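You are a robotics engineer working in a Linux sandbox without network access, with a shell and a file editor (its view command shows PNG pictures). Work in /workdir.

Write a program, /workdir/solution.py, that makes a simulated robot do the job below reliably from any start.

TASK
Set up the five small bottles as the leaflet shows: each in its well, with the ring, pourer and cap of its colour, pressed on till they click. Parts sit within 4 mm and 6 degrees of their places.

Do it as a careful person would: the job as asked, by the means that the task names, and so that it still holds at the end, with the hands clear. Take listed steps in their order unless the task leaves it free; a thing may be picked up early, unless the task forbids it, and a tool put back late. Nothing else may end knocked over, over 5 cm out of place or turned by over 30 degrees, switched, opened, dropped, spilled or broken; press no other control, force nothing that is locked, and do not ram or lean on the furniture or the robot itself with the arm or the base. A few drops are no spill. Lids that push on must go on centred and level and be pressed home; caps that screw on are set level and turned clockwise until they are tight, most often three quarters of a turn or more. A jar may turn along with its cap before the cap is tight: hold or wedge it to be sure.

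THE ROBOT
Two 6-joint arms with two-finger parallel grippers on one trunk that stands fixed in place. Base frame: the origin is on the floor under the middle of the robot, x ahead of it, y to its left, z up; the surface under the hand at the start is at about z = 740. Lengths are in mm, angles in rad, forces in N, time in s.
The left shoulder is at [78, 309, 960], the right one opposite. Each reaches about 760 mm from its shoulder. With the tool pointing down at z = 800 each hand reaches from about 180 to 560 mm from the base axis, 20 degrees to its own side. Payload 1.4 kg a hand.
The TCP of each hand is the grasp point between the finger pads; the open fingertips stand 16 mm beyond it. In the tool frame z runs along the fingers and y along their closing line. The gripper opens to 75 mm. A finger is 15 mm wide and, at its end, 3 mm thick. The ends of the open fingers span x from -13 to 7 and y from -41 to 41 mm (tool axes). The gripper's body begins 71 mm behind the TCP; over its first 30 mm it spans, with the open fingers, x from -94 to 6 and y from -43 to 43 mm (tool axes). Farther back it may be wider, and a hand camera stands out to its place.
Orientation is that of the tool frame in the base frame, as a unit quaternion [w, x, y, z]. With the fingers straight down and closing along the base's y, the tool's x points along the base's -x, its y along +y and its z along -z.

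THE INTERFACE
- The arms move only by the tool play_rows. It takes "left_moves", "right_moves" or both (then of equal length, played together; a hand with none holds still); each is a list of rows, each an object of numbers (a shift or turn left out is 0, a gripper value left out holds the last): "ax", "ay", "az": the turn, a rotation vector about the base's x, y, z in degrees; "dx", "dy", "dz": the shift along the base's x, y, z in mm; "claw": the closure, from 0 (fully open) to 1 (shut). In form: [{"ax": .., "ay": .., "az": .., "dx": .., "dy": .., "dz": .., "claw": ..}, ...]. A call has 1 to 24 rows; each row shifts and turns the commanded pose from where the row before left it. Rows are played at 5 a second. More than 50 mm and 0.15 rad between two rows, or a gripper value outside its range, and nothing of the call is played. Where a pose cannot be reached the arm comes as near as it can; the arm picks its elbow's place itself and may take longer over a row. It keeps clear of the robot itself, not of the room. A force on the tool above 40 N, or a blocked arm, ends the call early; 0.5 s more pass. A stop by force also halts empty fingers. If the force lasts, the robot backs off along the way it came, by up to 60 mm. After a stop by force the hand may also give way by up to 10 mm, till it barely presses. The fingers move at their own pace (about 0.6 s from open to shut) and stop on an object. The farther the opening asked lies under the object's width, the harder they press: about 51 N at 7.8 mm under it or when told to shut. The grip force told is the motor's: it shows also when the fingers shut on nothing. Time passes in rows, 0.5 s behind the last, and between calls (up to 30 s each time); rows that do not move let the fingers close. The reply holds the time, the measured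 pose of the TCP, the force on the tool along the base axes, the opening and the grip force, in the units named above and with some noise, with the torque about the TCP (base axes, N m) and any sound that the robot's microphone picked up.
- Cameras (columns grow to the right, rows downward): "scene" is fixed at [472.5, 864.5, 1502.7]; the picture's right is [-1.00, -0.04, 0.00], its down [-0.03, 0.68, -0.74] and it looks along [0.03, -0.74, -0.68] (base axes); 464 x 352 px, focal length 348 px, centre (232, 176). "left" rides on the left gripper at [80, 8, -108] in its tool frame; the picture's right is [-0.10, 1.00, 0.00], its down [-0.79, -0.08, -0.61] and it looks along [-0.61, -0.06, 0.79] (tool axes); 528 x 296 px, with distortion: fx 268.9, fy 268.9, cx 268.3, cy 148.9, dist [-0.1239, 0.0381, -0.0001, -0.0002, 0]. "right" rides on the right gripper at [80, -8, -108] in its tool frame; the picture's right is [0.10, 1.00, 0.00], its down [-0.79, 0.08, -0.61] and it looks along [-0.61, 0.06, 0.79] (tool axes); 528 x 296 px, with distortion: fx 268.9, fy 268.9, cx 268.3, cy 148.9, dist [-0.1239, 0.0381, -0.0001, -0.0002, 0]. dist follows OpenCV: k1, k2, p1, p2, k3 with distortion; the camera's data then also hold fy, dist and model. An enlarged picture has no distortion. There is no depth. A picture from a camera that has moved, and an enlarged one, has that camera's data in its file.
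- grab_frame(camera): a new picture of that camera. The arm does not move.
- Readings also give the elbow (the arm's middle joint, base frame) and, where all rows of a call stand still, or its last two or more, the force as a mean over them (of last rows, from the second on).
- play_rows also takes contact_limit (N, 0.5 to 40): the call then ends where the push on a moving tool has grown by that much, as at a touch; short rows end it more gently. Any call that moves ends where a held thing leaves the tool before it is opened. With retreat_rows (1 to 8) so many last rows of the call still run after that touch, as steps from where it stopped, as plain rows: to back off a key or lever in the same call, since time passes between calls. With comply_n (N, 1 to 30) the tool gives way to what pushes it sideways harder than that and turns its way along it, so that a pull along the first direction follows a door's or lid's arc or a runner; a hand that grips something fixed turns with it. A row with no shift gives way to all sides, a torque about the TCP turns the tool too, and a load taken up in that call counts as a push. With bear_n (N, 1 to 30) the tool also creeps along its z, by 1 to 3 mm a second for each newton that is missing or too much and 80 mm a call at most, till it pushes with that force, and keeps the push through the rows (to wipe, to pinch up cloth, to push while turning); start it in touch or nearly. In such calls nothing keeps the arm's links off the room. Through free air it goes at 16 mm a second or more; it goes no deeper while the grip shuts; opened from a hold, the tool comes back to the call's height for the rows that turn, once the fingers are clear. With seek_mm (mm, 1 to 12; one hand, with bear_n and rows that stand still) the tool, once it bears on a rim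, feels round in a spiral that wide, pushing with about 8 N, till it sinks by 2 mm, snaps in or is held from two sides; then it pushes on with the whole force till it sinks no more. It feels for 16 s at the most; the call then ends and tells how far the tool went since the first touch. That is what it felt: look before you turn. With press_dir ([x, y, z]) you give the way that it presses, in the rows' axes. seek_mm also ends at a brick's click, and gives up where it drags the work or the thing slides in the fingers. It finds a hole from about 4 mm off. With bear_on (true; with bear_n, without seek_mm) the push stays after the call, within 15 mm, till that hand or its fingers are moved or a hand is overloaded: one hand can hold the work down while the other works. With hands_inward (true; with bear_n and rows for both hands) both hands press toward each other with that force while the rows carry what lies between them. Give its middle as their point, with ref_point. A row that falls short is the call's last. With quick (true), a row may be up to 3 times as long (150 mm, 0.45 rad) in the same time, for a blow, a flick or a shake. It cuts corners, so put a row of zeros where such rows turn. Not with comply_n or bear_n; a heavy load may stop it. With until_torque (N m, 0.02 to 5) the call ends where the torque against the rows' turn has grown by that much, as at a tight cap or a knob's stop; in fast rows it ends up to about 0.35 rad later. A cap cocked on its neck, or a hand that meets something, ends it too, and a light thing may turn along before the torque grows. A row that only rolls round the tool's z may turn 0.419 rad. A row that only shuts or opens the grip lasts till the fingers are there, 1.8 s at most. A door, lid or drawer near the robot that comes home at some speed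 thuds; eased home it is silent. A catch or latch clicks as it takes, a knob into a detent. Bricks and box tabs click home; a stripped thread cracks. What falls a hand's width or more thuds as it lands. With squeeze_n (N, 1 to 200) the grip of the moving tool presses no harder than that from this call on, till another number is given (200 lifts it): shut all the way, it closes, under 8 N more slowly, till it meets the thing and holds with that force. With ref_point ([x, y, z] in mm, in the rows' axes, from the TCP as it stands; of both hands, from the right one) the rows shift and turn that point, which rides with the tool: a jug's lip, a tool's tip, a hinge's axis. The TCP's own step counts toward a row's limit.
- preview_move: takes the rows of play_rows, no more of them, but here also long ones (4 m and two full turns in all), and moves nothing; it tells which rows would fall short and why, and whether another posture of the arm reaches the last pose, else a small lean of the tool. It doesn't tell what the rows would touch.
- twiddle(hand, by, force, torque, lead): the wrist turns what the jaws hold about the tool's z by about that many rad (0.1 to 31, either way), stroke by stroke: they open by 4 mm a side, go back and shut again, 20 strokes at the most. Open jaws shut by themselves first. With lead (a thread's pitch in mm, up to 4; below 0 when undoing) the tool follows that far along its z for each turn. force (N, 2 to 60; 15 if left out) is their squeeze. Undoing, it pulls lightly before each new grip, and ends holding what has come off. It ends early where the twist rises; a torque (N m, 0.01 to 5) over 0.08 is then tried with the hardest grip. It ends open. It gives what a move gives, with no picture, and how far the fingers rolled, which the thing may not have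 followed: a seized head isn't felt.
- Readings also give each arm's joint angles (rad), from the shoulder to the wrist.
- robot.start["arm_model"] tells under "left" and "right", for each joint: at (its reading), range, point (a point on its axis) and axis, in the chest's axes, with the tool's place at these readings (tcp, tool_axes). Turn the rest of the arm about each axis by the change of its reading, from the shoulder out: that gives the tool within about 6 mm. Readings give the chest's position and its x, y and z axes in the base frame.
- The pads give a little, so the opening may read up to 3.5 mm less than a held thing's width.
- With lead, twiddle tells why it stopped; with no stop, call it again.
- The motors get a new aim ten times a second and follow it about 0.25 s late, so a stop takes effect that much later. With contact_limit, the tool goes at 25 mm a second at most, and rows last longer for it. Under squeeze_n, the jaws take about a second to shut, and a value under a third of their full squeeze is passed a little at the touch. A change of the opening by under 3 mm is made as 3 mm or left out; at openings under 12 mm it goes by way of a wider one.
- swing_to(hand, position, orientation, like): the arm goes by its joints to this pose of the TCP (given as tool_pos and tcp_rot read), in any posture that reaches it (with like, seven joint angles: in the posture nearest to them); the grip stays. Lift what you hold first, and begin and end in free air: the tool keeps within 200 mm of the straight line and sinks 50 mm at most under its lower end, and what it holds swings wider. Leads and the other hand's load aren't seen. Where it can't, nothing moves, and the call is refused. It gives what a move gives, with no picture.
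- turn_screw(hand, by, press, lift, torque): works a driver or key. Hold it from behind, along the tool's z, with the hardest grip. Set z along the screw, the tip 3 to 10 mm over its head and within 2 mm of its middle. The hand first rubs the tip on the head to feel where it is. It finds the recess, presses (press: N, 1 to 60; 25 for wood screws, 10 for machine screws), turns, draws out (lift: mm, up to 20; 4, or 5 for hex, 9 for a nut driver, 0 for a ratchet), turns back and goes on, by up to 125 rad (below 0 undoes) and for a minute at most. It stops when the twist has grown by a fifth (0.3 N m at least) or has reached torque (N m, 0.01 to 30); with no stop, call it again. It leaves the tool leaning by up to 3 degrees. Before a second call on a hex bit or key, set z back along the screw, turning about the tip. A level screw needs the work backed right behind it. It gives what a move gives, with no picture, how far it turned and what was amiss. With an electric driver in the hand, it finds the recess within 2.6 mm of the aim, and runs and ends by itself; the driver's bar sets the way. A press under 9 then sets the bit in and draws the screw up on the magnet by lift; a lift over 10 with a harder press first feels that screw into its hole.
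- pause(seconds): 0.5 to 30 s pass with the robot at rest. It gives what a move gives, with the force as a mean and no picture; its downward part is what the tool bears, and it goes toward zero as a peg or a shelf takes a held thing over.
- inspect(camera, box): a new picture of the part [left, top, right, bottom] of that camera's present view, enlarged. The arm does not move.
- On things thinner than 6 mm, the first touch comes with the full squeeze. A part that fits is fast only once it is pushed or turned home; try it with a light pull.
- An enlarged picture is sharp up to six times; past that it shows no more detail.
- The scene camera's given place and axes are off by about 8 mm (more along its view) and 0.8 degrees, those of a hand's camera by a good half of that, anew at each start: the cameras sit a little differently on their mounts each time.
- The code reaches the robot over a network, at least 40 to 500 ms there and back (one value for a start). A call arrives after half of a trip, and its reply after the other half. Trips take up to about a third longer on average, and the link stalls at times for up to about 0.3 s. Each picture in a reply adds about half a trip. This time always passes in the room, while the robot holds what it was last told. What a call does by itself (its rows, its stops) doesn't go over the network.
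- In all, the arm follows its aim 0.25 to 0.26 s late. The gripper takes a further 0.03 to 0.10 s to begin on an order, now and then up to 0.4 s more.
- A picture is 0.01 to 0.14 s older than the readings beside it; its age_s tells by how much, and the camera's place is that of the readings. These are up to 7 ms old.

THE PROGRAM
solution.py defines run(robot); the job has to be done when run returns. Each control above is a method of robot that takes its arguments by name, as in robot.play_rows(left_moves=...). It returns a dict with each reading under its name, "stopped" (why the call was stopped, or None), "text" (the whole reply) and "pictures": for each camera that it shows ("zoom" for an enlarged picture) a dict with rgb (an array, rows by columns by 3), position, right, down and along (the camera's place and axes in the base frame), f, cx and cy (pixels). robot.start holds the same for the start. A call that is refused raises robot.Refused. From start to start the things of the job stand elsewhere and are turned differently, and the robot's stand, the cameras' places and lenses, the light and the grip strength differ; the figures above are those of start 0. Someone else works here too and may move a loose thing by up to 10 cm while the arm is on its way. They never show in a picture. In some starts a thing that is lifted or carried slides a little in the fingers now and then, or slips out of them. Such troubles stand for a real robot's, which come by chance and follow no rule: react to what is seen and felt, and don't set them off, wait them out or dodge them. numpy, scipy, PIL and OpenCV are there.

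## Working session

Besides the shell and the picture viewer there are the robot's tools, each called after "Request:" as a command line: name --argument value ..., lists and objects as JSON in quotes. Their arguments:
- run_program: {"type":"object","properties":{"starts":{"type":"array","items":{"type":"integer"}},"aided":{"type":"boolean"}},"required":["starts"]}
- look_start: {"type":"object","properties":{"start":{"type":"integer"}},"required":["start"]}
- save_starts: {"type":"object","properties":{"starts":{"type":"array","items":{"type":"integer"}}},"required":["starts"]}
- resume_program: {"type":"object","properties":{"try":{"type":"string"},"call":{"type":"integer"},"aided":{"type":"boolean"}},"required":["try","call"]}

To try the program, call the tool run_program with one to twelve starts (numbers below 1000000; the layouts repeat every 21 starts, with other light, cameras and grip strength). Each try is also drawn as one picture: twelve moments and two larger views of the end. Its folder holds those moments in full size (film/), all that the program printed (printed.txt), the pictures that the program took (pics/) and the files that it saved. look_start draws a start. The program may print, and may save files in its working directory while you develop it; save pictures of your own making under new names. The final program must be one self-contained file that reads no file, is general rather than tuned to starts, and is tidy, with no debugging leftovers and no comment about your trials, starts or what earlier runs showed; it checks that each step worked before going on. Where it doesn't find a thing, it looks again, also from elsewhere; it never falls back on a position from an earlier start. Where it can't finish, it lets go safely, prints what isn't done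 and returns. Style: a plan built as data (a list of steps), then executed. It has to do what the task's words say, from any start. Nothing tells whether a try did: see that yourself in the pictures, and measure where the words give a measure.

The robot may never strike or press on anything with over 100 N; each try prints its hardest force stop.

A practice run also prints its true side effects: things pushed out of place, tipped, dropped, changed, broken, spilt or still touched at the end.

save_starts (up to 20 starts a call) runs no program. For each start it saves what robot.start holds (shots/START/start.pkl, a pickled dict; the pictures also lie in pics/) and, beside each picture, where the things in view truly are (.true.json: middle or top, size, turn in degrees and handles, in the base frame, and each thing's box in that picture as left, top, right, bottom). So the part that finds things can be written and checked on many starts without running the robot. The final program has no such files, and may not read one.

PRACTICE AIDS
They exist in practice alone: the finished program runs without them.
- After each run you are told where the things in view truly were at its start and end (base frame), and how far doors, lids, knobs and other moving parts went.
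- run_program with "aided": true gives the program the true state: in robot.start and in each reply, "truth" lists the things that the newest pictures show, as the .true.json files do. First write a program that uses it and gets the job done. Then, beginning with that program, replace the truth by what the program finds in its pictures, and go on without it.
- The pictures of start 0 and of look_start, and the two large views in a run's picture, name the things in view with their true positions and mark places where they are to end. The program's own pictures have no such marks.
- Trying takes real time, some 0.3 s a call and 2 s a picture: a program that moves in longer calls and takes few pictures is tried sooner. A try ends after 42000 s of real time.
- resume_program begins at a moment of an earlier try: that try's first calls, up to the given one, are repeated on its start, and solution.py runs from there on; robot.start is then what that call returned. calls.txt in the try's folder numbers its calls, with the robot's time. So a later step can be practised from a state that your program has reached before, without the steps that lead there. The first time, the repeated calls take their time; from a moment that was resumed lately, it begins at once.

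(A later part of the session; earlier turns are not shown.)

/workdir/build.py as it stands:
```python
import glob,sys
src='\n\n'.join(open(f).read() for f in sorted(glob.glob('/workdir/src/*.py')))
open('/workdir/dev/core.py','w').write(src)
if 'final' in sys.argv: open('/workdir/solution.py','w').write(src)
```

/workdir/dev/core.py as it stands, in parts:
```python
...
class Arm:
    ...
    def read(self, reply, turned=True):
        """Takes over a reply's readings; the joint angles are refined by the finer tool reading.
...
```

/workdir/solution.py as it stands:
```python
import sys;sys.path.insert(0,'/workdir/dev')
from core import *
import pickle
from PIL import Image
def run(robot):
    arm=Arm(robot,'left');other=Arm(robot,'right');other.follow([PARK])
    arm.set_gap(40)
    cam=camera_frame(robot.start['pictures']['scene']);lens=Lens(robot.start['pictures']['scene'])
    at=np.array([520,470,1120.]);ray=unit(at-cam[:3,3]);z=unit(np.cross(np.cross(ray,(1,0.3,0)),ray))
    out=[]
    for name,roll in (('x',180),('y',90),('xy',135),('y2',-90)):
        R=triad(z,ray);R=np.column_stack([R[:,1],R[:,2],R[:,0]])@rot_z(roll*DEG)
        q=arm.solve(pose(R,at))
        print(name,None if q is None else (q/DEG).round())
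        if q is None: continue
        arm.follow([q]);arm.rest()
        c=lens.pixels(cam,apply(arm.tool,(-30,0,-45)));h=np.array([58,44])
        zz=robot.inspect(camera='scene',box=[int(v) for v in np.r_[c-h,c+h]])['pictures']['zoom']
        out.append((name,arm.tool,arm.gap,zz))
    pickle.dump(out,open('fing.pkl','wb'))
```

```bash
cd /workdir && cat src/c_vision.py
```

```text
# ---------------------------------------------------------------- pictures and shapes

# The order of the wells on the leaflet and on the rack's strip, from left to right.
COLOURS = ('orange', 'red', 'purple', 'green', 'blue')
# How clearly a pixel has a colour (above 0 maybe, above 1 surely), from log(red / green) and log(blue / green).
TINTS = {
    'orange': lambda u, v, light: np.where(light > 175, np.minimum((u - 0.36) / 0.3, (-v - 0.1 - 0.28 * u) / 0.4),
                                           np.minimum((u - 0.54) / 0.15, (-v - 0.2 - 0.28 * u) / 0.3)),
    'red': lambda u, v, light: np.minimum((u - 0.34 + 0.9 * np.minimum(v + 0.05, 0)) / 0.45,
                                          np.minimum(v + 0.22 + 0.28 * u, 0.14 - v) / 0.1),
    'purple': lambda u, v, light: np.minimum((v - 0.16) / 0.25, (u - 0.06) / 0.15),
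    'green': lambda u, v, light: np.minimum((-u - 0.14) / 0.3, (0.2 * u - v - 0.1) / 0.1),
    'blue': lambda u, v, light: np.minimum((v - 0.1) / 0.25, (0.03 - u) / 0.15),
    'warm': lambda u, v, light: np.minimum((u - 0.32) / 0.2, (0.14 - v) / 0.1),
}
DARKEST = {'orange': 48, 'red': 36, 'purple': 12, 'green': 12, 'blue': 12, 'warm': 6}
WARM = ('orange', 'red')        # In the shade, these cannot be told from each other or from the rack.
TABLE_RGB = np.array([198.0, 184.0, 152.0])
SURE, LIKELY = 0.8, 0.66        # scores of recognise()
FLOORS = (TABLE, WELL_FLOOR, RACK_TOP, BLOCK_TOP)


@dataclass(frozen=True)
class Shape:
    """A turned part. Heights run along its axis, from the face on which it sits when fitted."""
    coloured: np.ndarray    # convex pieces of its coloured outline, three (height, radius) circles each
    middle: float           # the height of the middle of that outline
    solid: tuple            # (from, to, radius) cylinders that make up all of it
    rests: tuple            # (height of its origin, rise of its axis) for the ways in which it can rest


SHAPES = {
    'bottle': Shape(np.array([[(26, 25.1), (60, 25.1), (100, 25.1)]]), 63,
                    ((0, 112, 25.2), (112, 126, 20), (126, 154, 12)), ((0, 90), (25, 0))),
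    'ring': Shape(np.array([[(0, 18.7), (15.4, 18.7), (16, 18.1)]]), 8,
                  ((0, 16, 18.7),), ((0, 90), (18.7, 0))),
    'pourer': Shape(np.array([[(-20, 6.1), (-16, 6.5), (2, 6.5)], [(0, 15.3), (2, 15.3), (4, 15.3)],
                              [(2, 10.8), (8, 10.8), (16, 10.8)]]
                             + [[(z - 1.4, 6.5), (z, 8.2), (z + 1.4, 6.5)] for z in (-14.5, -10.55, -6.6, -2.65)]), 0,
                    ((-20, 0, 8.2), (0, 4, 15.3), (4, 16, 10.8), (16, 41, 4.8)),
                    ((15.8, -18), (13.9, 25), (20, 90))),
    'cap': Shape(np.array([[(0, 9.3), (3, 9.3), (4, 8.4)], [(0, 8.45), (29, 8.0), (31, 5.0)]]), 15,
                 ((0, 31, 9.0),), ((9.3, -2), (0, 90), (31, -90))),
}


def tint_of(rgb):
    red, green, blue = np.moveaxis(np.log(rgb + 5), -1, 0)
    return red - green, blue - green, rgb[..., 0]


def camera_frame(picture):
    u, _, v = np.linalg.svd(np.array([picture['right'], picture['down'], picture['along']], float).T)
    return pose(u @ v, picture['position'])


class Lens:
    def __init__(self, picture):
        self.f, self.centre = picture['f'], np.array([picture['cx'], picture['cy']]) - 0.5
        self.bend = (0.0, 0.0) if picture.get('dist') is None else picture['dist'][:2]
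        self.size = np.array(picture['rgb'].shape[1::-1])

    def stretch(self, xy):
        square = (xy * xy).sum(-1, keepdims=True)
        return 1 + self.bend[0] * square + self.bend[1] * square ** 2

    def rays(self, pixels):
        """Where the pixels' rays meet the plane at depth 1."""
        xy = seen = (np.asarray(pixels, float) - self.centre) / self.f
        for _ in range(8):
            xy = seen / self.stretch(xy)
        return xy

    def pixels(self, camera, points):
        local = (np.asarray(points, float) - camera[:3, 3]) @ camera[:3, :3]
        xy = np.where(local[..., 2:] > 1, np.clip(local[..., :2] / np.maximum(local[..., 2:], 1), -3, 3), 3)
        return xy * self.stretch(xy) * self.f + self.centre

    def shows(self, pixels, border=0):
        return np.all((pixels >= border) & (pixels <= self.size - 1 - border), axis=-1)


class Viewpoint:
    """The readings at which a picture was taken; its place follows the arm's latest calibration."""

    def __init__(self, arm, picture):
        self.arm, self.q, self.torque = arm, arm.q.copy(), arm.load_torque(arm.q)
        self.mount = inverse(chain(arm.side, arm.reading)[0]) @ camera_frame(picture)

    def camera(self, build=None):
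        build = build or self.arm.build
        return build.tool(self.q, self.torque) @ build.mount_error @ self.mount


def filled(mask, share):
    """A mask without its holes, and without inlets whose radius is under this share of its size."""
    radius = share * np.sqrt(np.count_nonzero(mask)) + 0.5
    grown = cv2.distanceTransform(1 - mask, cv2.DIST_L2, cv2.DIST_MASK_PRECISE) <= radius
    closed = mask | (cv2.distanceTransform(grown.astype(np.uint8), cv2.DIST_L2, cv2.DIST_MASK_PRECISE) > radius)
    return cv2.drawContours(closed, cv2.findContours(closed, cv2.RETR_EXTERNAL, cv2.CHAIN_APPROX_SIMPLE)[0], -1, 1, -1)


class Picture:
    """A new picture of a hand's camera, whole or enlarged."""

    def __init__(self, arm, box=None):
        if box is None:
            data = arm.robot.grab_frame(camera=arm.name)['pictures'][arm.name]
        else:
            data = arm.robot.inspect(camera=arm.name, box=[int(v) for v in box])['pictures']['zoom']
        self.arm, self.lens, self.viewpoint = arm, Lens(data), Viewpoint(arm, data)
        self.raw = np.asarray(data['rgb'])
        self.develop()

    def develop(self):
        """Takes over the arm's latest calibration."""
        self.camera = self.viewpoint.camera()
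        self.forget()

    def forget(self):
        for name in ('image', 'tint'):
            self.__dict__.pop(name, None)

    @cached_property
    def image(self):
        return cv2.GaussianBlur(self.raw * self.arm.gains, (0, 0), 0.7)

    @cached_property
    def tint(self):
        return tint_of(self.image)

    def pixels(self, points):
        return self.lens.pixels(self.camera, points)

    def directions(self, pixels):
        xy = self.lens.rays(pixels)
        return np.concatenate([xy, np.ones_like(xy[..., :1])], -1) @ self.camera[:3, :3].T

    def at_height(self, pixels, height):
        """Where the pixels' rays meet a level plane."""
        rays = self.directions(pixels)
        return self.camera[:3, 3] + rays * (height - self.camera[2, 3]) / np.minimum(rays[..., 2:], -1e-3)

    def sample(self, pixels, layer=None):
        pixels = pixels.astype(np.float32)
        return cv2.remap(self.image if layer is None else layer, pixels[..., 0], pixels[..., 1], cv2.INTER_LINEAR,
                         borderMode=cv2.BORDER_REPLICATE)

    def blobs(self, colour, least=12, faintest=0.0):
        """Masks of the patches of one colour, with their holes and the inlets of print and gloss filled."""
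        strength = np.minimum(TINTS[colour](*self.tint), (self.image.max(2) - DARKEST[colour]) / 12)
        count, labels, stats, _ = cv2.connectedComponentsWithStats((strength > faintest).astype(np.uint8))
        areas, cores = stats[:, cv2.CC_STAT_AREA], np.bincount(labels[strength > 1], minlength=count)
        masks, taken = [], np.zeros(labels.shape, np.uint8)
        for label in sorted(np.flatnonzero((areas >= least) & (cores >= np.maximum(3, 0.1 * areas))), key=lambda k: -areas[k]):
            mask = (labels == label).astype(np.uint8)
            if label == 0 or taken[mask > 0].mean() > 0.5:
                continue
            masks.append(filled(mask, 0.075))
            taken |= masks[-1]
        return masks

    def outline(self, mask, count=140):
        """Rays through a mask's edge, to a fraction of a pixel, and the colour just outside each."""
        points, normals = [], []
        for contour in cv2.findContours(mask, cv2.RETR_EXTERNAL, cv2.CHAIN_APPROX_NONE)[0]:
            line = ndimage.gaussian_filter1d(contour[:, 0].astype(float), 1.5, axis=0, mode='wrap')
            along = np.roll(line, -2, 0) - np.roll(line, 2, 0)
            points.append(line)
            normals.append(along[:, ::-1] * (-1, 1) / (np.linalg.norm(along, axis=1, keepdims=True) + 1e-9))
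        points, normals = np.vstack(points + [np.zeros((0, 2))]), np.vstack(normals + [np.zeros((0, 2))])
        keep = np.flatnonzero(self.lens.shows(points, 4))
        if len(keep) < 8:
            return np.zeros((0, 2)), np.zeros((0, 3))
        keep = keep[np.unique(np.linspace(0, len(keep) - 1, count).astype(int))]
        points, normals, steps = points[keep], normals[keep], np.arange(-4, 4.01, 0.5)
        for _ in range(3):
            colours = self.sample(points[:, None] + normals[:, None] * steps[:, None])
            change = ((colours[:, 2:] - colours[:, :-2]) ** 2).sum(2) * np.exp(-(steps[1:-1] / 3) ** 2)
            change = np.maximum(change - 0.5 * change.max(1, keepdims=True), 0) + 1e-9
            points = points + normals * (change @ steps[1:-1] / change.sum(1))[:, None]
        return self.lens.rays(points), colours[:, -1]


def grid(frame, xs, ys):
    x, y = np.meshgrid(xs, ys)
    return apply(frame, np.stack([x, y, 0 * x], 2))


def balance(pictures):
    """Sets a camera's gains so that the table top before the robot has its own colour."""
    points, samples = grid(pose(np.eye(3), (0, 0, TABLE)), np.arange(250, 650, 6.0), np.arange(-350, 450, 6.0)), []
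    for picture in pictures:
        pixels = picture.pixels(points)
        rgb = picture.sample(pixels, picture.raw)[picture.lens.shows(pixels)].astype(float)
        samples.append(rgb[(rgb.min(1) > 0.62 * rgb.max(1)) & (rgb.max(1) > 100)])
    unclipped = np.vstack([rgb[rgb.max(1) < 248] for rgb in samples])
    if min(len(samples[0]), len(unclipped)) > 100:
        colour = np.median(unclipped / unclipped[:, 1:2], axis=0) * np.median(samples[0][:, 1])
        pictures[0].arm.gains = (TABLE_RGB / colour).astype(np.float32)


FAN = np.linspace(0, 2 * np.pi, 72, endpoint=False)


def tangents(pieces, origins, axes):
    """Lines that touch the outline of each convex piece, for several poses in the camera's frame."""
    centres = origins[:, None, None] + pieces[..., :1] * axes[:, None, None]
    discs = (np.eye(3) - axes[:, :, None] * axes[:, None])[:, None, None] * pieces[..., 1, None, None] ** 2
    conics = discs - centres[..., None] * centres[..., None, :]
    conics = conics / conics[..., 2:, 2:]
    middle = conics[..., :2, 2]
    spread = middle[..., None] * middle[..., None, :] - conics[..., :2, :2]

    def support(angles):
        c, s = np.cos(angles)[:, :, None], np.sin(angles)[:, :, None]
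        square = spread[..., 0, :1] * c * c + 2 * spread[..., 0, 1:] * c * s + spread[..., 1, 1:] * s * s
        return middle[..., :1] * c + middle[..., 1:] * s + np.sqrt(np.maximum(square, 0))

    angles = np.broadcast_to(FAN, centres.shape[:2] + FAN.shape)
    reach = support(angles)
    lead = reach[:, :, :-1] - reach[:, :, 1:]
    after = np.roll(lead, -1, 3)
    crossing = FAN + FAN[1] * np.clip(lead / (lead - after + 1e-15), 0, 1)
    flanks = np.concatenate([np.take_along_axis(crossing, flip.argmax(3)[..., None], 3)[..., 0]
                             for flip in ((lead < 0) & (after >= 0), (lead >= 0) & (after < 0))], 2)
    angles = np.concatenate([angles, flanks], 2)
    return np.stack([np.cos(angles), np.sin(angles), -np.concatenate([reach.max(2), support(flanks).max(2)], 2)], 3)


def outside(kind, camera, origins, axes, rays, nearby=False):
    """How far outside a part's coloured outline each ray passes (at depth 1), for each pose.

    With nearby, all poses are taken to be next to the first, which is much faster."""
    origins, axes = (np.atleast_2d(origins) - camera[:3, 3]) @ camera[:3, :3], np.atleast_2d(axes) @ camera[:3, :3]
    rays, pieces = np.c_[rays, np.ones(len(rays))], SHAPES[kind].coloured

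    def distance(some):
        lines = tangents(some, origins, axes)
        if not nearby:
            return (lines @ rays.T).max(2).min(1)
        first = lines[0] @ rays.T
        piece = first.max(1).argmin(0)
        return (lines[:, piece, first.argmax(1)[piece, np.arange(len(rays))]] * rays).sum(2)

    result = distance(pieces)
    if kind == 'bottle':        # A label is a band: the end that faces the camera is open.
        eye = -origins[0] @ axes[0]
        for end, faces in ((pieces[:, :1], eye < pieces[0, 0, 0]), (pieces[:, 2:], eye > pieces[0, 2, 0])):
            if faces:
                result = np.maximum(result, -distance(np.repeat(end, 3, axis=1)))
    return result


@dataclass
class Fit:
    kind: str
    origin: np.ndarray
    axis: np.ndarray
    misfit: float = 1.0         # 0 if all outline points lie on the model, 1 if none do
    covered: float = 0.0        # mm of outline that agree with the model
    spread: np.ndarray = None   # covariance of the middle
    rest: tuple = None          # the height of its origin and the rise of its axis, where it is known to rest

    @property
    def middle(self):
        return self.origin + SHAPES[self.kind].middle * self.axis

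    @property
    def convincing(self):
        return self.misfit < 0.5 and self.covered > {'bottle': 42, 'cap': 20}.get(self.kind, 32)

    @property
    def merit(self):
        return self.covered * (1 - self.misfit)

    def moved(self, frame):
        return replace(self, origin=apply(frame, self.origin), axis=frame[:3, :3] @ self.axis)

    def rested(self, middle):
        """This part exactly as it must rest, with its middle over the given place."""
        height, rise = self.rest
        axis = level(heading(self.axis)) * np.cos(rise) + UP * np.sin(rise)
        return replace(self, origin=np.r_[(middle - SHAPES[self.kind].middle * axis)[:2], height], axis=axis)


def fit_outline(picture, rays, guess, shift, swing, rise, coarse=3.0, across=None, pivot=None):
    """Fits a part's pose to outline rays. The guess is trusted to within shift (mm along the base axes, at the
    pivot's height), swing (rad, about the vertical or towards 'across') and rise (rad, at right angles to that)."""
    height, camera = SHAPES[guess.kind].middle if pivot is None else pivot, picture.camera
    anchor = guess.origin + height * guess.axis
    depth = (guess.middle - camera[:3, 3]) @ camera[:3, 2]
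    if across is None:
        across = np.cross(UP, guess.axis) if abs(guess.axis[2]) < 0.9 else camera[:3, 0]
    second = unit(np.cross(guess.axis, across))
    tilts = np.array([np.cross(second, guess.axis), second])
    prior = np.diag(1 / np.r_[np.broadcast_to(shift, 3), swing, rise] ** 2)
    probes = np.vstack([np.zeros(5), np.diag([0.01, 0.01, 0.01, 5e-4, 5e-4])])
    fine = max(0.1, 0.45 * depth / picture.lens.f)
    state = np.zeros(5)
    for scale in np.geomspace(max(coarse, fine), fine, 4):
        for _ in range(4):
            states = state + probes
            axes = guess.axis + states[:, 3:] @ tilts
            axes /= np.linalg.norm(axes, axis=1, keepdims=True)
            gaps = outside(guess.kind, camera, anchor + states[:, :3] - height * axes, axes, rays, True) * depth
            slopes = (gaps[1:] - gaps[0]).T / probes[1:].sum(1)
            weights = min(1, 30 / len(rays)) / (1 + (gaps[0] / (2 * scale)) ** 2) ** 2 / scale ** 2
            information = slopes.T @ (slopes * weights[:, None]) + prior
            step = np.linalg.solve(information, slopes.T @ (weights * gaps[0]) + prior @ state)
            state -= step
            if np.abs(slopes @ step).max() < 0.15 * scale:
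                break
    axis = unit(guess.axis + state[3:] @ tilts)
    origin = anchor + state[:3] - height * axis
    gaps = outside(guess.kind, camera, origin, axis, rays)[0] * depth
    agree = np.abs(gaps) < 3 * fine + 0.2
    spacing = np.median(np.linalg.norm(np.diff(rays, axis=0), axis=1)) * depth
    return Fit(guess.kind, origin, axis, float(np.mean(gaps ** 2 / (gaps ** 2 + (2 * fine + 0.2) ** 2))),
               agree.sum() * spacing, np.linalg.inv(information)[:3, :3])


def overlap(picture, fit, mask):
    """The share that a mask and a part's outline have in common, as far as the picture goes."""
    left, top, width, height = cv2.boundingRect(mask)
    pixels = np.stack(np.meshgrid(np.linspace(left - 0.6 * width, left + 1.6 * width, 48),
                                  np.linspace(top - 0.6 * height, top + 1.6 * height, 48)), 2).reshape(-1, 2)
    pixels = pixels[picture.lens.shows(pixels)].round().astype(int)
    model = outside(fit.kind, picture.camera, fit.origin, fit.axis, picture.lens.rays(pixels))[0] < 0
    seen = mask[pixels[:, 1], pixels[:, 0]] > 0
    return (model & seen).sum() / max((model | seen).sum(), 1)


def neck_first(picture, fit):
    """Turns a lying bottle the right way round, by the edges of its glass; the label is the same both ways."""
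    glass = np.array([(height, sign * radius) for sign in (1, -1)
                      for height, radius in ((3, 25), (8, 25), (133, 12), (139, 12), (145, 12), (151, 12))])
    side = unit(np.cross(fit.axis, fit.middle - picture.camera[:3, 3]))

    def contrast(way):
        points = (way.origin + glass[:, :1] * way.axis)[:, None] + (glass[:, 1:] + np.linspace(-3, 3, 13))[..., None] * side
        pixels = picture.pixels(points)
        grey = picture.sample(pixels).mean(2)
        seen = picture.lens.shows(pixels).all(1) & (grey.max(1) > 80)
        return np.where(seen, np.minimum(np.abs(np.diff(grey, 2)).sum(1), 30), 15).mean()

    return max(fit, replace(fit, origin=2 * fit.middle - fit.origin, axis=-fit.axis), key=contrast)


def recognise(picture, patch, floors, doubt, kinds=tuple(SHAPES)):
    """The resting part that explains a patch best, as (score, fit).

    floors(place) tells at which heights parts can rest; doubt is how far off the picture's own height may be."""
    centre, eye = np.argwhere(patch).mean(0)[::-1], picture.camera[:3, 3]
    found, outlines = [], {}
    for kind in kinds:
        shape = SHAPES[kind]
        for (lift, rise), floor in itertools.product(shape.rests, FLOORS):
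            in_hole = (kind, rise) == ('pourer', 90)
            if in_hole and floor != WELL_FLOOR:
                continue
            inlets = 0.16 if kind == 'bottle' else 0.25 if in_hole else 0       # left by the print, or by the spout
            if inlets not in outlines:
                mask = filled(patch, inlets) if inlets else patch
                outlines[inlets] = mask, picture.outline(mask)[0]
            (mask, rays), rise = outlines[inlets], rise * DEG
            middle = picture.at_height(centre, floor + lift + shape.middle * np.sin(rise))
            depth = (middle - eye) @ picture.camera[:3, 2]
            area = mask.sum() * (depth / picture.lens.f) ** 2 * depth / norm(middle - eye)
            least, most = {'bottle': (900, 5200), 'ring': (380, 1700), 'pourer': (380, 1400), 'cap': (170, 850)}[kind]
            if len(rays) < 12 or not least < area < most or depth > 1000 or floor not in floors(middle):
                continue
            turns = [0.0] if abs(rise) > 1 else np.arange(16) * np.pi / 8
            axes = np.array([level(turn) * np.cos(rise) + UP * np.sin(rise) for turn in turns])
            costs = np.array([np.minimum(np.abs(outside(kind, picture.camera, middle - shape.middle * axis, axis, rays))
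                                         * depth, 6).mean() for axis in axes])
            best = int(costs.argmin())
            if costs[best] > (5.2 if kind == 'bottle' else 3.2):
                continue
            dips = np.where(np.abs((np.arange(len(axes)) - best + 8) % 16 - 8) > 2, costs, np.inf)
            others = {'cap': [(best + 8) % 16], 'pourer': [int(dips.argmin())]}.get(kind, []) if len(axes) > 1 else []
            for axis in axes[[best] + others]:
                guess = Fit(kind, middle - shape.middle * axis, axis)
                fit = fit_outline(picture, rays, guess, (40, 40, doubt), 0.5 if len(axes) > 1 else doubt / 250,
                                  doubt / 250, 8.0 if kind == 'bottle' else 3.0)
                strain = ((fit.middle[2] - middle[2]) / (doubt + 0.015 * (eye[2] - middle[2]))) ** 2 \
                    + ((np.arcsin(fit.axis[2]) - rise) / (0.05 + doubt / 200)) ** 2
                fit.rest = floor + lift, rise
                fit = neck_first(picture, fit) if (kind, rise) == ('bottle', 0) else fit
                found.append((overlap(picture, fit, mask) - 0.5 * fit.misfit - 0.01 * strain, fit))
    return max(found, key=lambda item: item[0], default=(0.0, None))


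def zoom_box(lens, pixels, border=1.25, most=6):
    """The part of a camera's view, enlarged at most so many times, that holds these pixels."""
    low, high = pixels.min(0), pixels.max(0)
    share = np.clip(((high - low) * border + 10) / lens.size, 1 / most, 0.98).max()
    half = lens.size * share / 2
    centre = np.clip((low + high) / 2, half, lens.size - half)
    return np.r_[centre - half, centre + half].round()


def rim_points(fit):
    """Points round a part's coloured outline."""
    first = unit(np.cross(fit.axis, (0.31, 0.53, 0.79)))
    circle = np.outer(np.cos(FAN[::6]), first) + np.outer(np.sin(FAN[::6]), np.cross(fit.axis, first))
    circles = SHAPES[fit.kind].coloured.reshape(-1, 2)
    return (fit.origin + circles[:, :1, None] * fit.axis + circles[:, 1:, None] * circle).reshape(-1, 3)


def close_up(arm, fits, border=1.5):
    pixels = arm.lens.pixels(arm.tool @ arm.camera_in_tool, np.vstack([rim_points(fit) for fit in fits]))
    return Picture(arm, zoom_box(arm.lens, np.clip(pixels, 0, arm.lens.size), border))


def refind(picture, colour, guess, shift, swing, rise, reach=6.0, beside=(), **options):
    """Fits a part that is within reach (mm) of where it is expected; it may be partly hidden.

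    Outline that belongs to the parts beside it, or borders on the fingers or on another part, is left out."""
    depth, fits = (guess.middle - picture.camera[:3, 3]) @ picture.camera[:3, 2], []
    label = guess.kind == 'bottle'      # Its back shows faintly through the glass, and no finger covers it.
    for tint, faintest in [(colour, 0)] + ([(colour, 0.95)] if label else [('warm', 0)] * (colour in WARM)):
        masks = picture.blobs(tint, 25, faintest)
        if not masks or depth < 40:
            continue
        rays, behind = picture.outline(np.max(masks, axis=0), 700)
        own = np.all([TINTS[other](*tint_of(behind)) < 1 for other in COLOURS if other != colour], axis=0)
        own &= (behind.max(1) > 62) | label
        for other in beside if len(rays) else ():
            if (other.middle - picture.camera[:3, 3]) @ picture.camera[:3, 2] > 70:
                own &= outside(other.kind, picture.camera, other.origin, other.axis, rays)[0] * depth > 1.0
        rays, last, fit = rays[own], guess, None
        for _ in range(3 if len(rays) >= 15 else 0):
            near = rays[np.abs(outside(last.kind, picture.camera, last.origin, last.axis, rays)[0]) * depth < reach]
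            if len(near) < 15:
                break
            fit = fit_outline(picture, near[::1 + len(near) // 250], last, shift, swing, rise, reach / 2, **options)
            if norm(fit.middle - last.middle) < 0.4 * reach:
                break
            last = fit
        fits += [fit] * bool(fit)
    return max(fits, key=lambda fit: fit.merit, default=None)


# ---------------------------------------------------------------- self-calibration

FINGERTIPS = np.array([(6.2, -38.9, 16), (6.2, 38.9, 16)])


def fingertip_picture(arm):
    return Picture(arm, zoom_box(arm.lens, arm.lens.pixels(arm.mount, FINGERTIPS), 1.4))


def locate_camera(arm, pictures):
    """Finds where a camera sits from the open fingertips, which are all that stays dark in its pictures."""
    lens, mount = pictures[0].lens, arm.mount
    light = np.max([picture.raw.max(2) for picture in pictures], axis=0)
    dark = light < np.percentile(light, (4, 50)).mean()
    labels = ndimage.label(cv2.morphologyEx(dark.astype(np.uint8), cv2.MORPH_OPEN, np.ones((3, 3))))[0]
    columns, crosses, wanted = np.flatnonzero(labels[-1]), [], []
    for tip in FINGERTIPS if len(columns) else ():
        column = lens.pixels(mount, tip)[0]
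        pixels = np.argwhere(labels == labels[-1, columns[np.abs(columns - column).argmin()]])[:, ::-1]
        pixels = pixels[np.abs(pixels[:, 0] - column) < 0.1 * lens.f]
        if len(pixels) < 200:
            return
        rays = np.c_[lens.rays(pixels), np.ones(len(pixels))] @ mount[:3, :3].T
        _, y, z = (mount[:3, 3] + rays * (tip[0] - mount[0, 3]) / rays[:, :1]).T
        end = np.sort(z)[-6]
        crosses.append(np.cross(np.eye(3), unit((tip[0], y[np.abs(z - end + 1.9) < 1.1].mean(), end) - mount[:3, 3])))
        wanted.append(crosses[-1] @ (tip - mount[:3, 3]))
    if crosses:
        shift = np.linalg.lstsq(np.vstack(crosses), np.concatenate(wanted), rcond=None)[0]
        if norm(shift) < 25:
            arm.usual[Build.MOUNT][:3] = shift
            arm.build = Build(arm.side, arm.usual)


@dataclass
class Sighting:
    colour: str
    viewpoint: Viewpoint
    local: Fit              # in the camera's frame
    score: float

    @property
    def key(self):
        return self.local.kind, self.colour

    @property
    def fit(self):
        return self.local.moved(self.viewpoint.camera())


def calibrate(arms, sightings, rounds=3):
    """Fits both arms' Build so that the sightings of each part agree; gives where the parts are."""
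    size = len(Build.USUAL)
    marks = list(dict.fromkeys(s.key for s in sightings))
    views = list(dict.fromkeys(s.viewpoint for s in sightings))
    numbers = np.array([(arm.build.numbers - arm.usual) / Build.SPREAD for arm in arms])
    columns = 2 * size + 3 * len(marks)
    prior = np.zeros((2 * size + 6, columns))
    prior[:2 * size, :2 * size] = np.eye(2 * size)
    prior[2 * size:, Build.BASE], prior[2 * size:, size:][:, Build.BASE] = np.eye(6), -np.eye(6)
    for _ in range(rounds):
        cameras = {}
        for index, arm in enumerate(arms):
            builds = [Build(arm.side, arm.usual + (numbers[index] + probe) * Build.SPREAD)
                      for probe in np.vstack([np.zeros(size), 1e-3 * np.eye(size)])]
            cameras.update({view: np.array([view.camera(build) for build in builds]) for view in views if view.arm is arm})
        slopes, gaps = np.zeros((len(sightings), 4, columns)), np.zeros((len(sightings), 4))
        for row, sighting in enumerate(sightings):
            frames, first = cameras[sighting.viewpoint], arms.index(sighting.viewpoint.arm) * size
            points = frames[:, :3, :3] @ sighting.local.middle + frames[:, :3, 3]
            ray, mark = unit(points[0] - frames[0, :3, 3]), 2 * size + 3 * marks.index(sighting.key)
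            side = unit(np.cross(ray, frames[0, :3, 1]))
            trust = np.array([side / 0.9, np.cross(ray, side) / 0.7, ray / (1 + 0.015 * norm(sighting.local.middle))])
            slopes[row, :3, first:first + size] = trust @ (points[1:] - points[0]).T / 1e-3
            slopes[row, :3, mark:mark + 3], slopes[row, 3, mark + 2] = -trust, 1.0
            gaps[row] = np.r_[trust @ points[0], -sighting.local.rested(points[0]).middle[2]]
        start = np.r_[numbers.ravel(), np.zeros(3 * len(marks))]
        weights = np.ones(len(sightings))
        for scale in (30, 15, 8, 5, 3, 3, 3, 3):
            system = np.vstack([(slopes * weights[:, None, None]).reshape(-1, columns), prior])
            wanted = -np.r_[(gaps * weights[:, None]).ravel(), prior @ start]
            change = np.linalg.solve(system.T @ system + 1e-9 * np.eye(columns), system.T @ wanted)
            misses = np.linalg.norm(gaps + slopes @ change, axis=1)
            weights = 1 / np.sqrt(1 + (misses / scale) ** 4)
        numbers += change[:2 * size].reshape(2, size)
    for arm, own in zip(arms, numbers):
        arm.build = Build(arm.side, arm.usual + own * Build.SPREAD)
    return dict(zip(marks, change[2 * size:].reshape(-1, 3)))
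```

```bash
cd /workdir && ls pics | head -50; ls runs/063_start60/pics | head -40
```

```text
a.png
b.png
rf.png
s.png
scenes0.png
scenes1.png
scenes2.png
scenes3.png
sheet.png
sheet2.png
tables.png
z0.png
000_left.json
000_left.png
000_right.json
000_right.png
000_scene.json
000_scene.png
005_left.json
005_left.png
006_zoom.json
006_zoom.png
007_zoom.json
007_zoom.png
008_zoom.json
008_zoom.png
009_zoom.json
009_zoom.png
013_left.json
013_left.png
014_zoom.json
014_zoom.png
015_zoom.json
015_zoom.png
016_zoom.json
016_zoom.png
017_zoom.json
017_zoom.png
018_zoom.json
018_zoom.png
022_left.json
022_left.png
023_zoom.json
023_zoom.png
024_zoom.json
024_zoom.png
025_zoom.json
025_zoom.png
026_zoom.json
026_zoom.png
027_zoom.json
027_zoom.png
```

```bash
cd /workdir && ls -la --time-style=full-iso pics; ls runs | head -8; ls runs/001_start0/pics runs/002_start0/pics 2>/dev/null | head -40
```

```text
total 18832
drwxr-xr-x 2 agent agent    4096 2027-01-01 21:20:12.671023544 +0000 .
drwxr-xr-x 8 agent agent    4096 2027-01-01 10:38:59.621376181 +0000 ..
-rw-r--r-- 1 agent agent  621019 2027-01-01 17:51:03.365263692 +0000 a.png
-rw-r--r-- 1 agent agent  536150 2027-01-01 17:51:03.847695691 +0000 b.png
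-rw-r--r-- 1 agent agent 1082152 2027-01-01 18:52:00.938598463 +0000 rf.png
-rw-r--r-- 1 agent agent  944821 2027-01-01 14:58:04.997927457 +0000 s.png
-rw-r--r-- 1 agent agent 2747558 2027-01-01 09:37:40.077008385 +0000 scenes0.png
-rw-r--r-- 1 agent agent 2776375 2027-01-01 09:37:41.025008431 +0000 scenes1.png
-rw-r--r-- 1 agent agent 2678578 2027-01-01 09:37:41.937008474 +0000 scenes2.png
-rw-r--r-- 1 agent agent  984737 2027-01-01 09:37:42.297008491 +0000 scenes3.png
-rw-r--r-- 1 agent agent 1072297 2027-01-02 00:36:56.019587818 +0000 sheet.png
-rw-r--r-- 1 agent agent 3422447 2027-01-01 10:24:44.885143429 +0000 sheet2.png
-rw-r--r-- 1 agent agent  374918 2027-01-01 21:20:12.687023545 +0000 tables.png
-rw-r--r-- 1 agent agent 2019173 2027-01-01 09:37:23.993007616 +0000 z0.png
002_start1
003_start0
004_start0
005_start0
006_start0
006_start1
006_start5
007_start0
```

View /workdir/pics/z0.png

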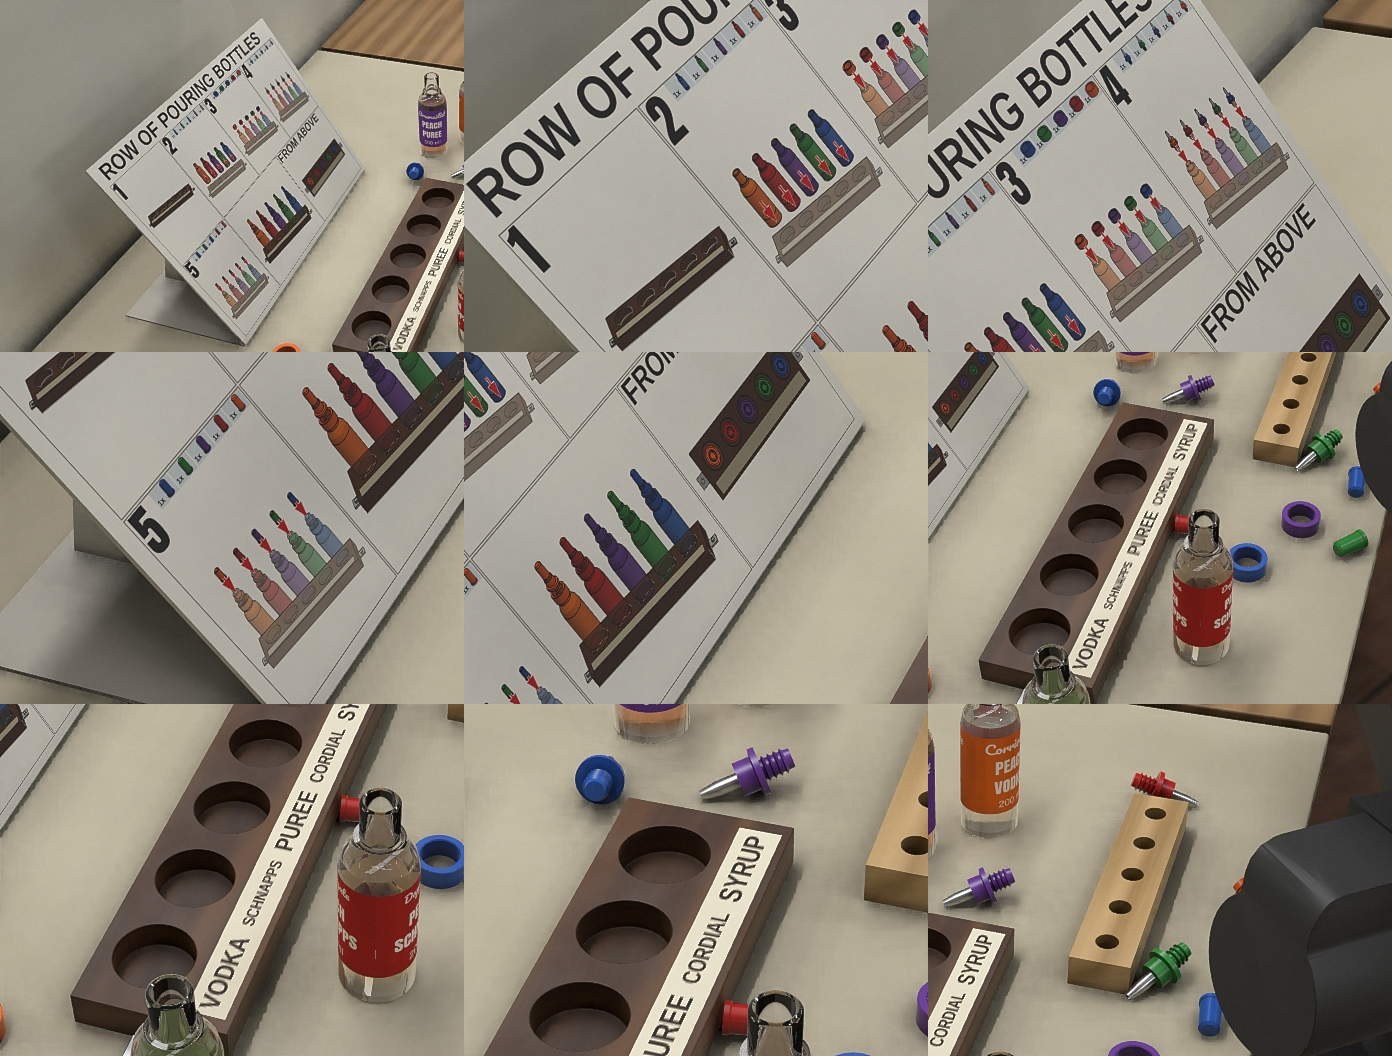

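```bash
cd /workdir && python3 build.py final && python3 -m pyflakes solution.py 2>&1 | head; python3 -c "import ast;ast.parse(open('/workdir/solution.py').read());print('ok')"; awk 'length>130' solution.py | wc -l; wc solution.py; grep -n "open(\|pickle\|sys\.\|/workdir" solution.py; cp solution.py /workdir/dev/final_v1.py; head -5 runs/063_start60/calls.txt; cat dev/endv.py
```

```text
python3.13: No module named pyflakes
ok
4
  2304  14556 117420 solution.py
1 2.9 s play_rows
2 6.1 s play_rows
3 7.1 s play_rows
4 7.4 s grab_frame
5 7.9 s inspect
# end check: endv.py 062 -> pics/sheet.png with the last film frame's rack and the last close-ups of the green and blue caps
import sys,glob,re,numpy as np,cv2
from PIL import Image
tiles=[]
for d in sorted(glob.glob('/workdir/runs/%s_start*'%sys.argv[1]),key=lambda d:int(d.split('start')[-1])):
    z=sorted(glob.glob(d+'/pics/*zoom.png'),key=lambda f:int(f.split('/')[-1].split('_')[0]))[-2:]
    ims=[cv2.resize(np.array(Image.open(f).convert('RGB'))[:,114:414],(160,158),interpolation=cv2.INTER_AREA) for f in z]
    t=np.hstack(ims).copy();cv2.putText(t,d.split('start')[-1],(3,16),0,0.6,(255,255,0),2);tiles.append(t)
    try:
        T=open(d+'/trace.txt').read()
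        print(d[-10:],'snaps',T.count('snap'),[re.sub(r'\s+',' ',x) for x in re.findall(r'inspect \w+ cap.*off (\[.*\])',T)[-5:]])
    except OSError: pass
tiles+=[tiles[0]*0]*(-len(tiles)%4)
Image.fromarray(np.vstack([np.hstack(tiles[i:i+4]) for i in range(0,len(tiles),4)])).save('/workdir/pics/sheet.png')
```

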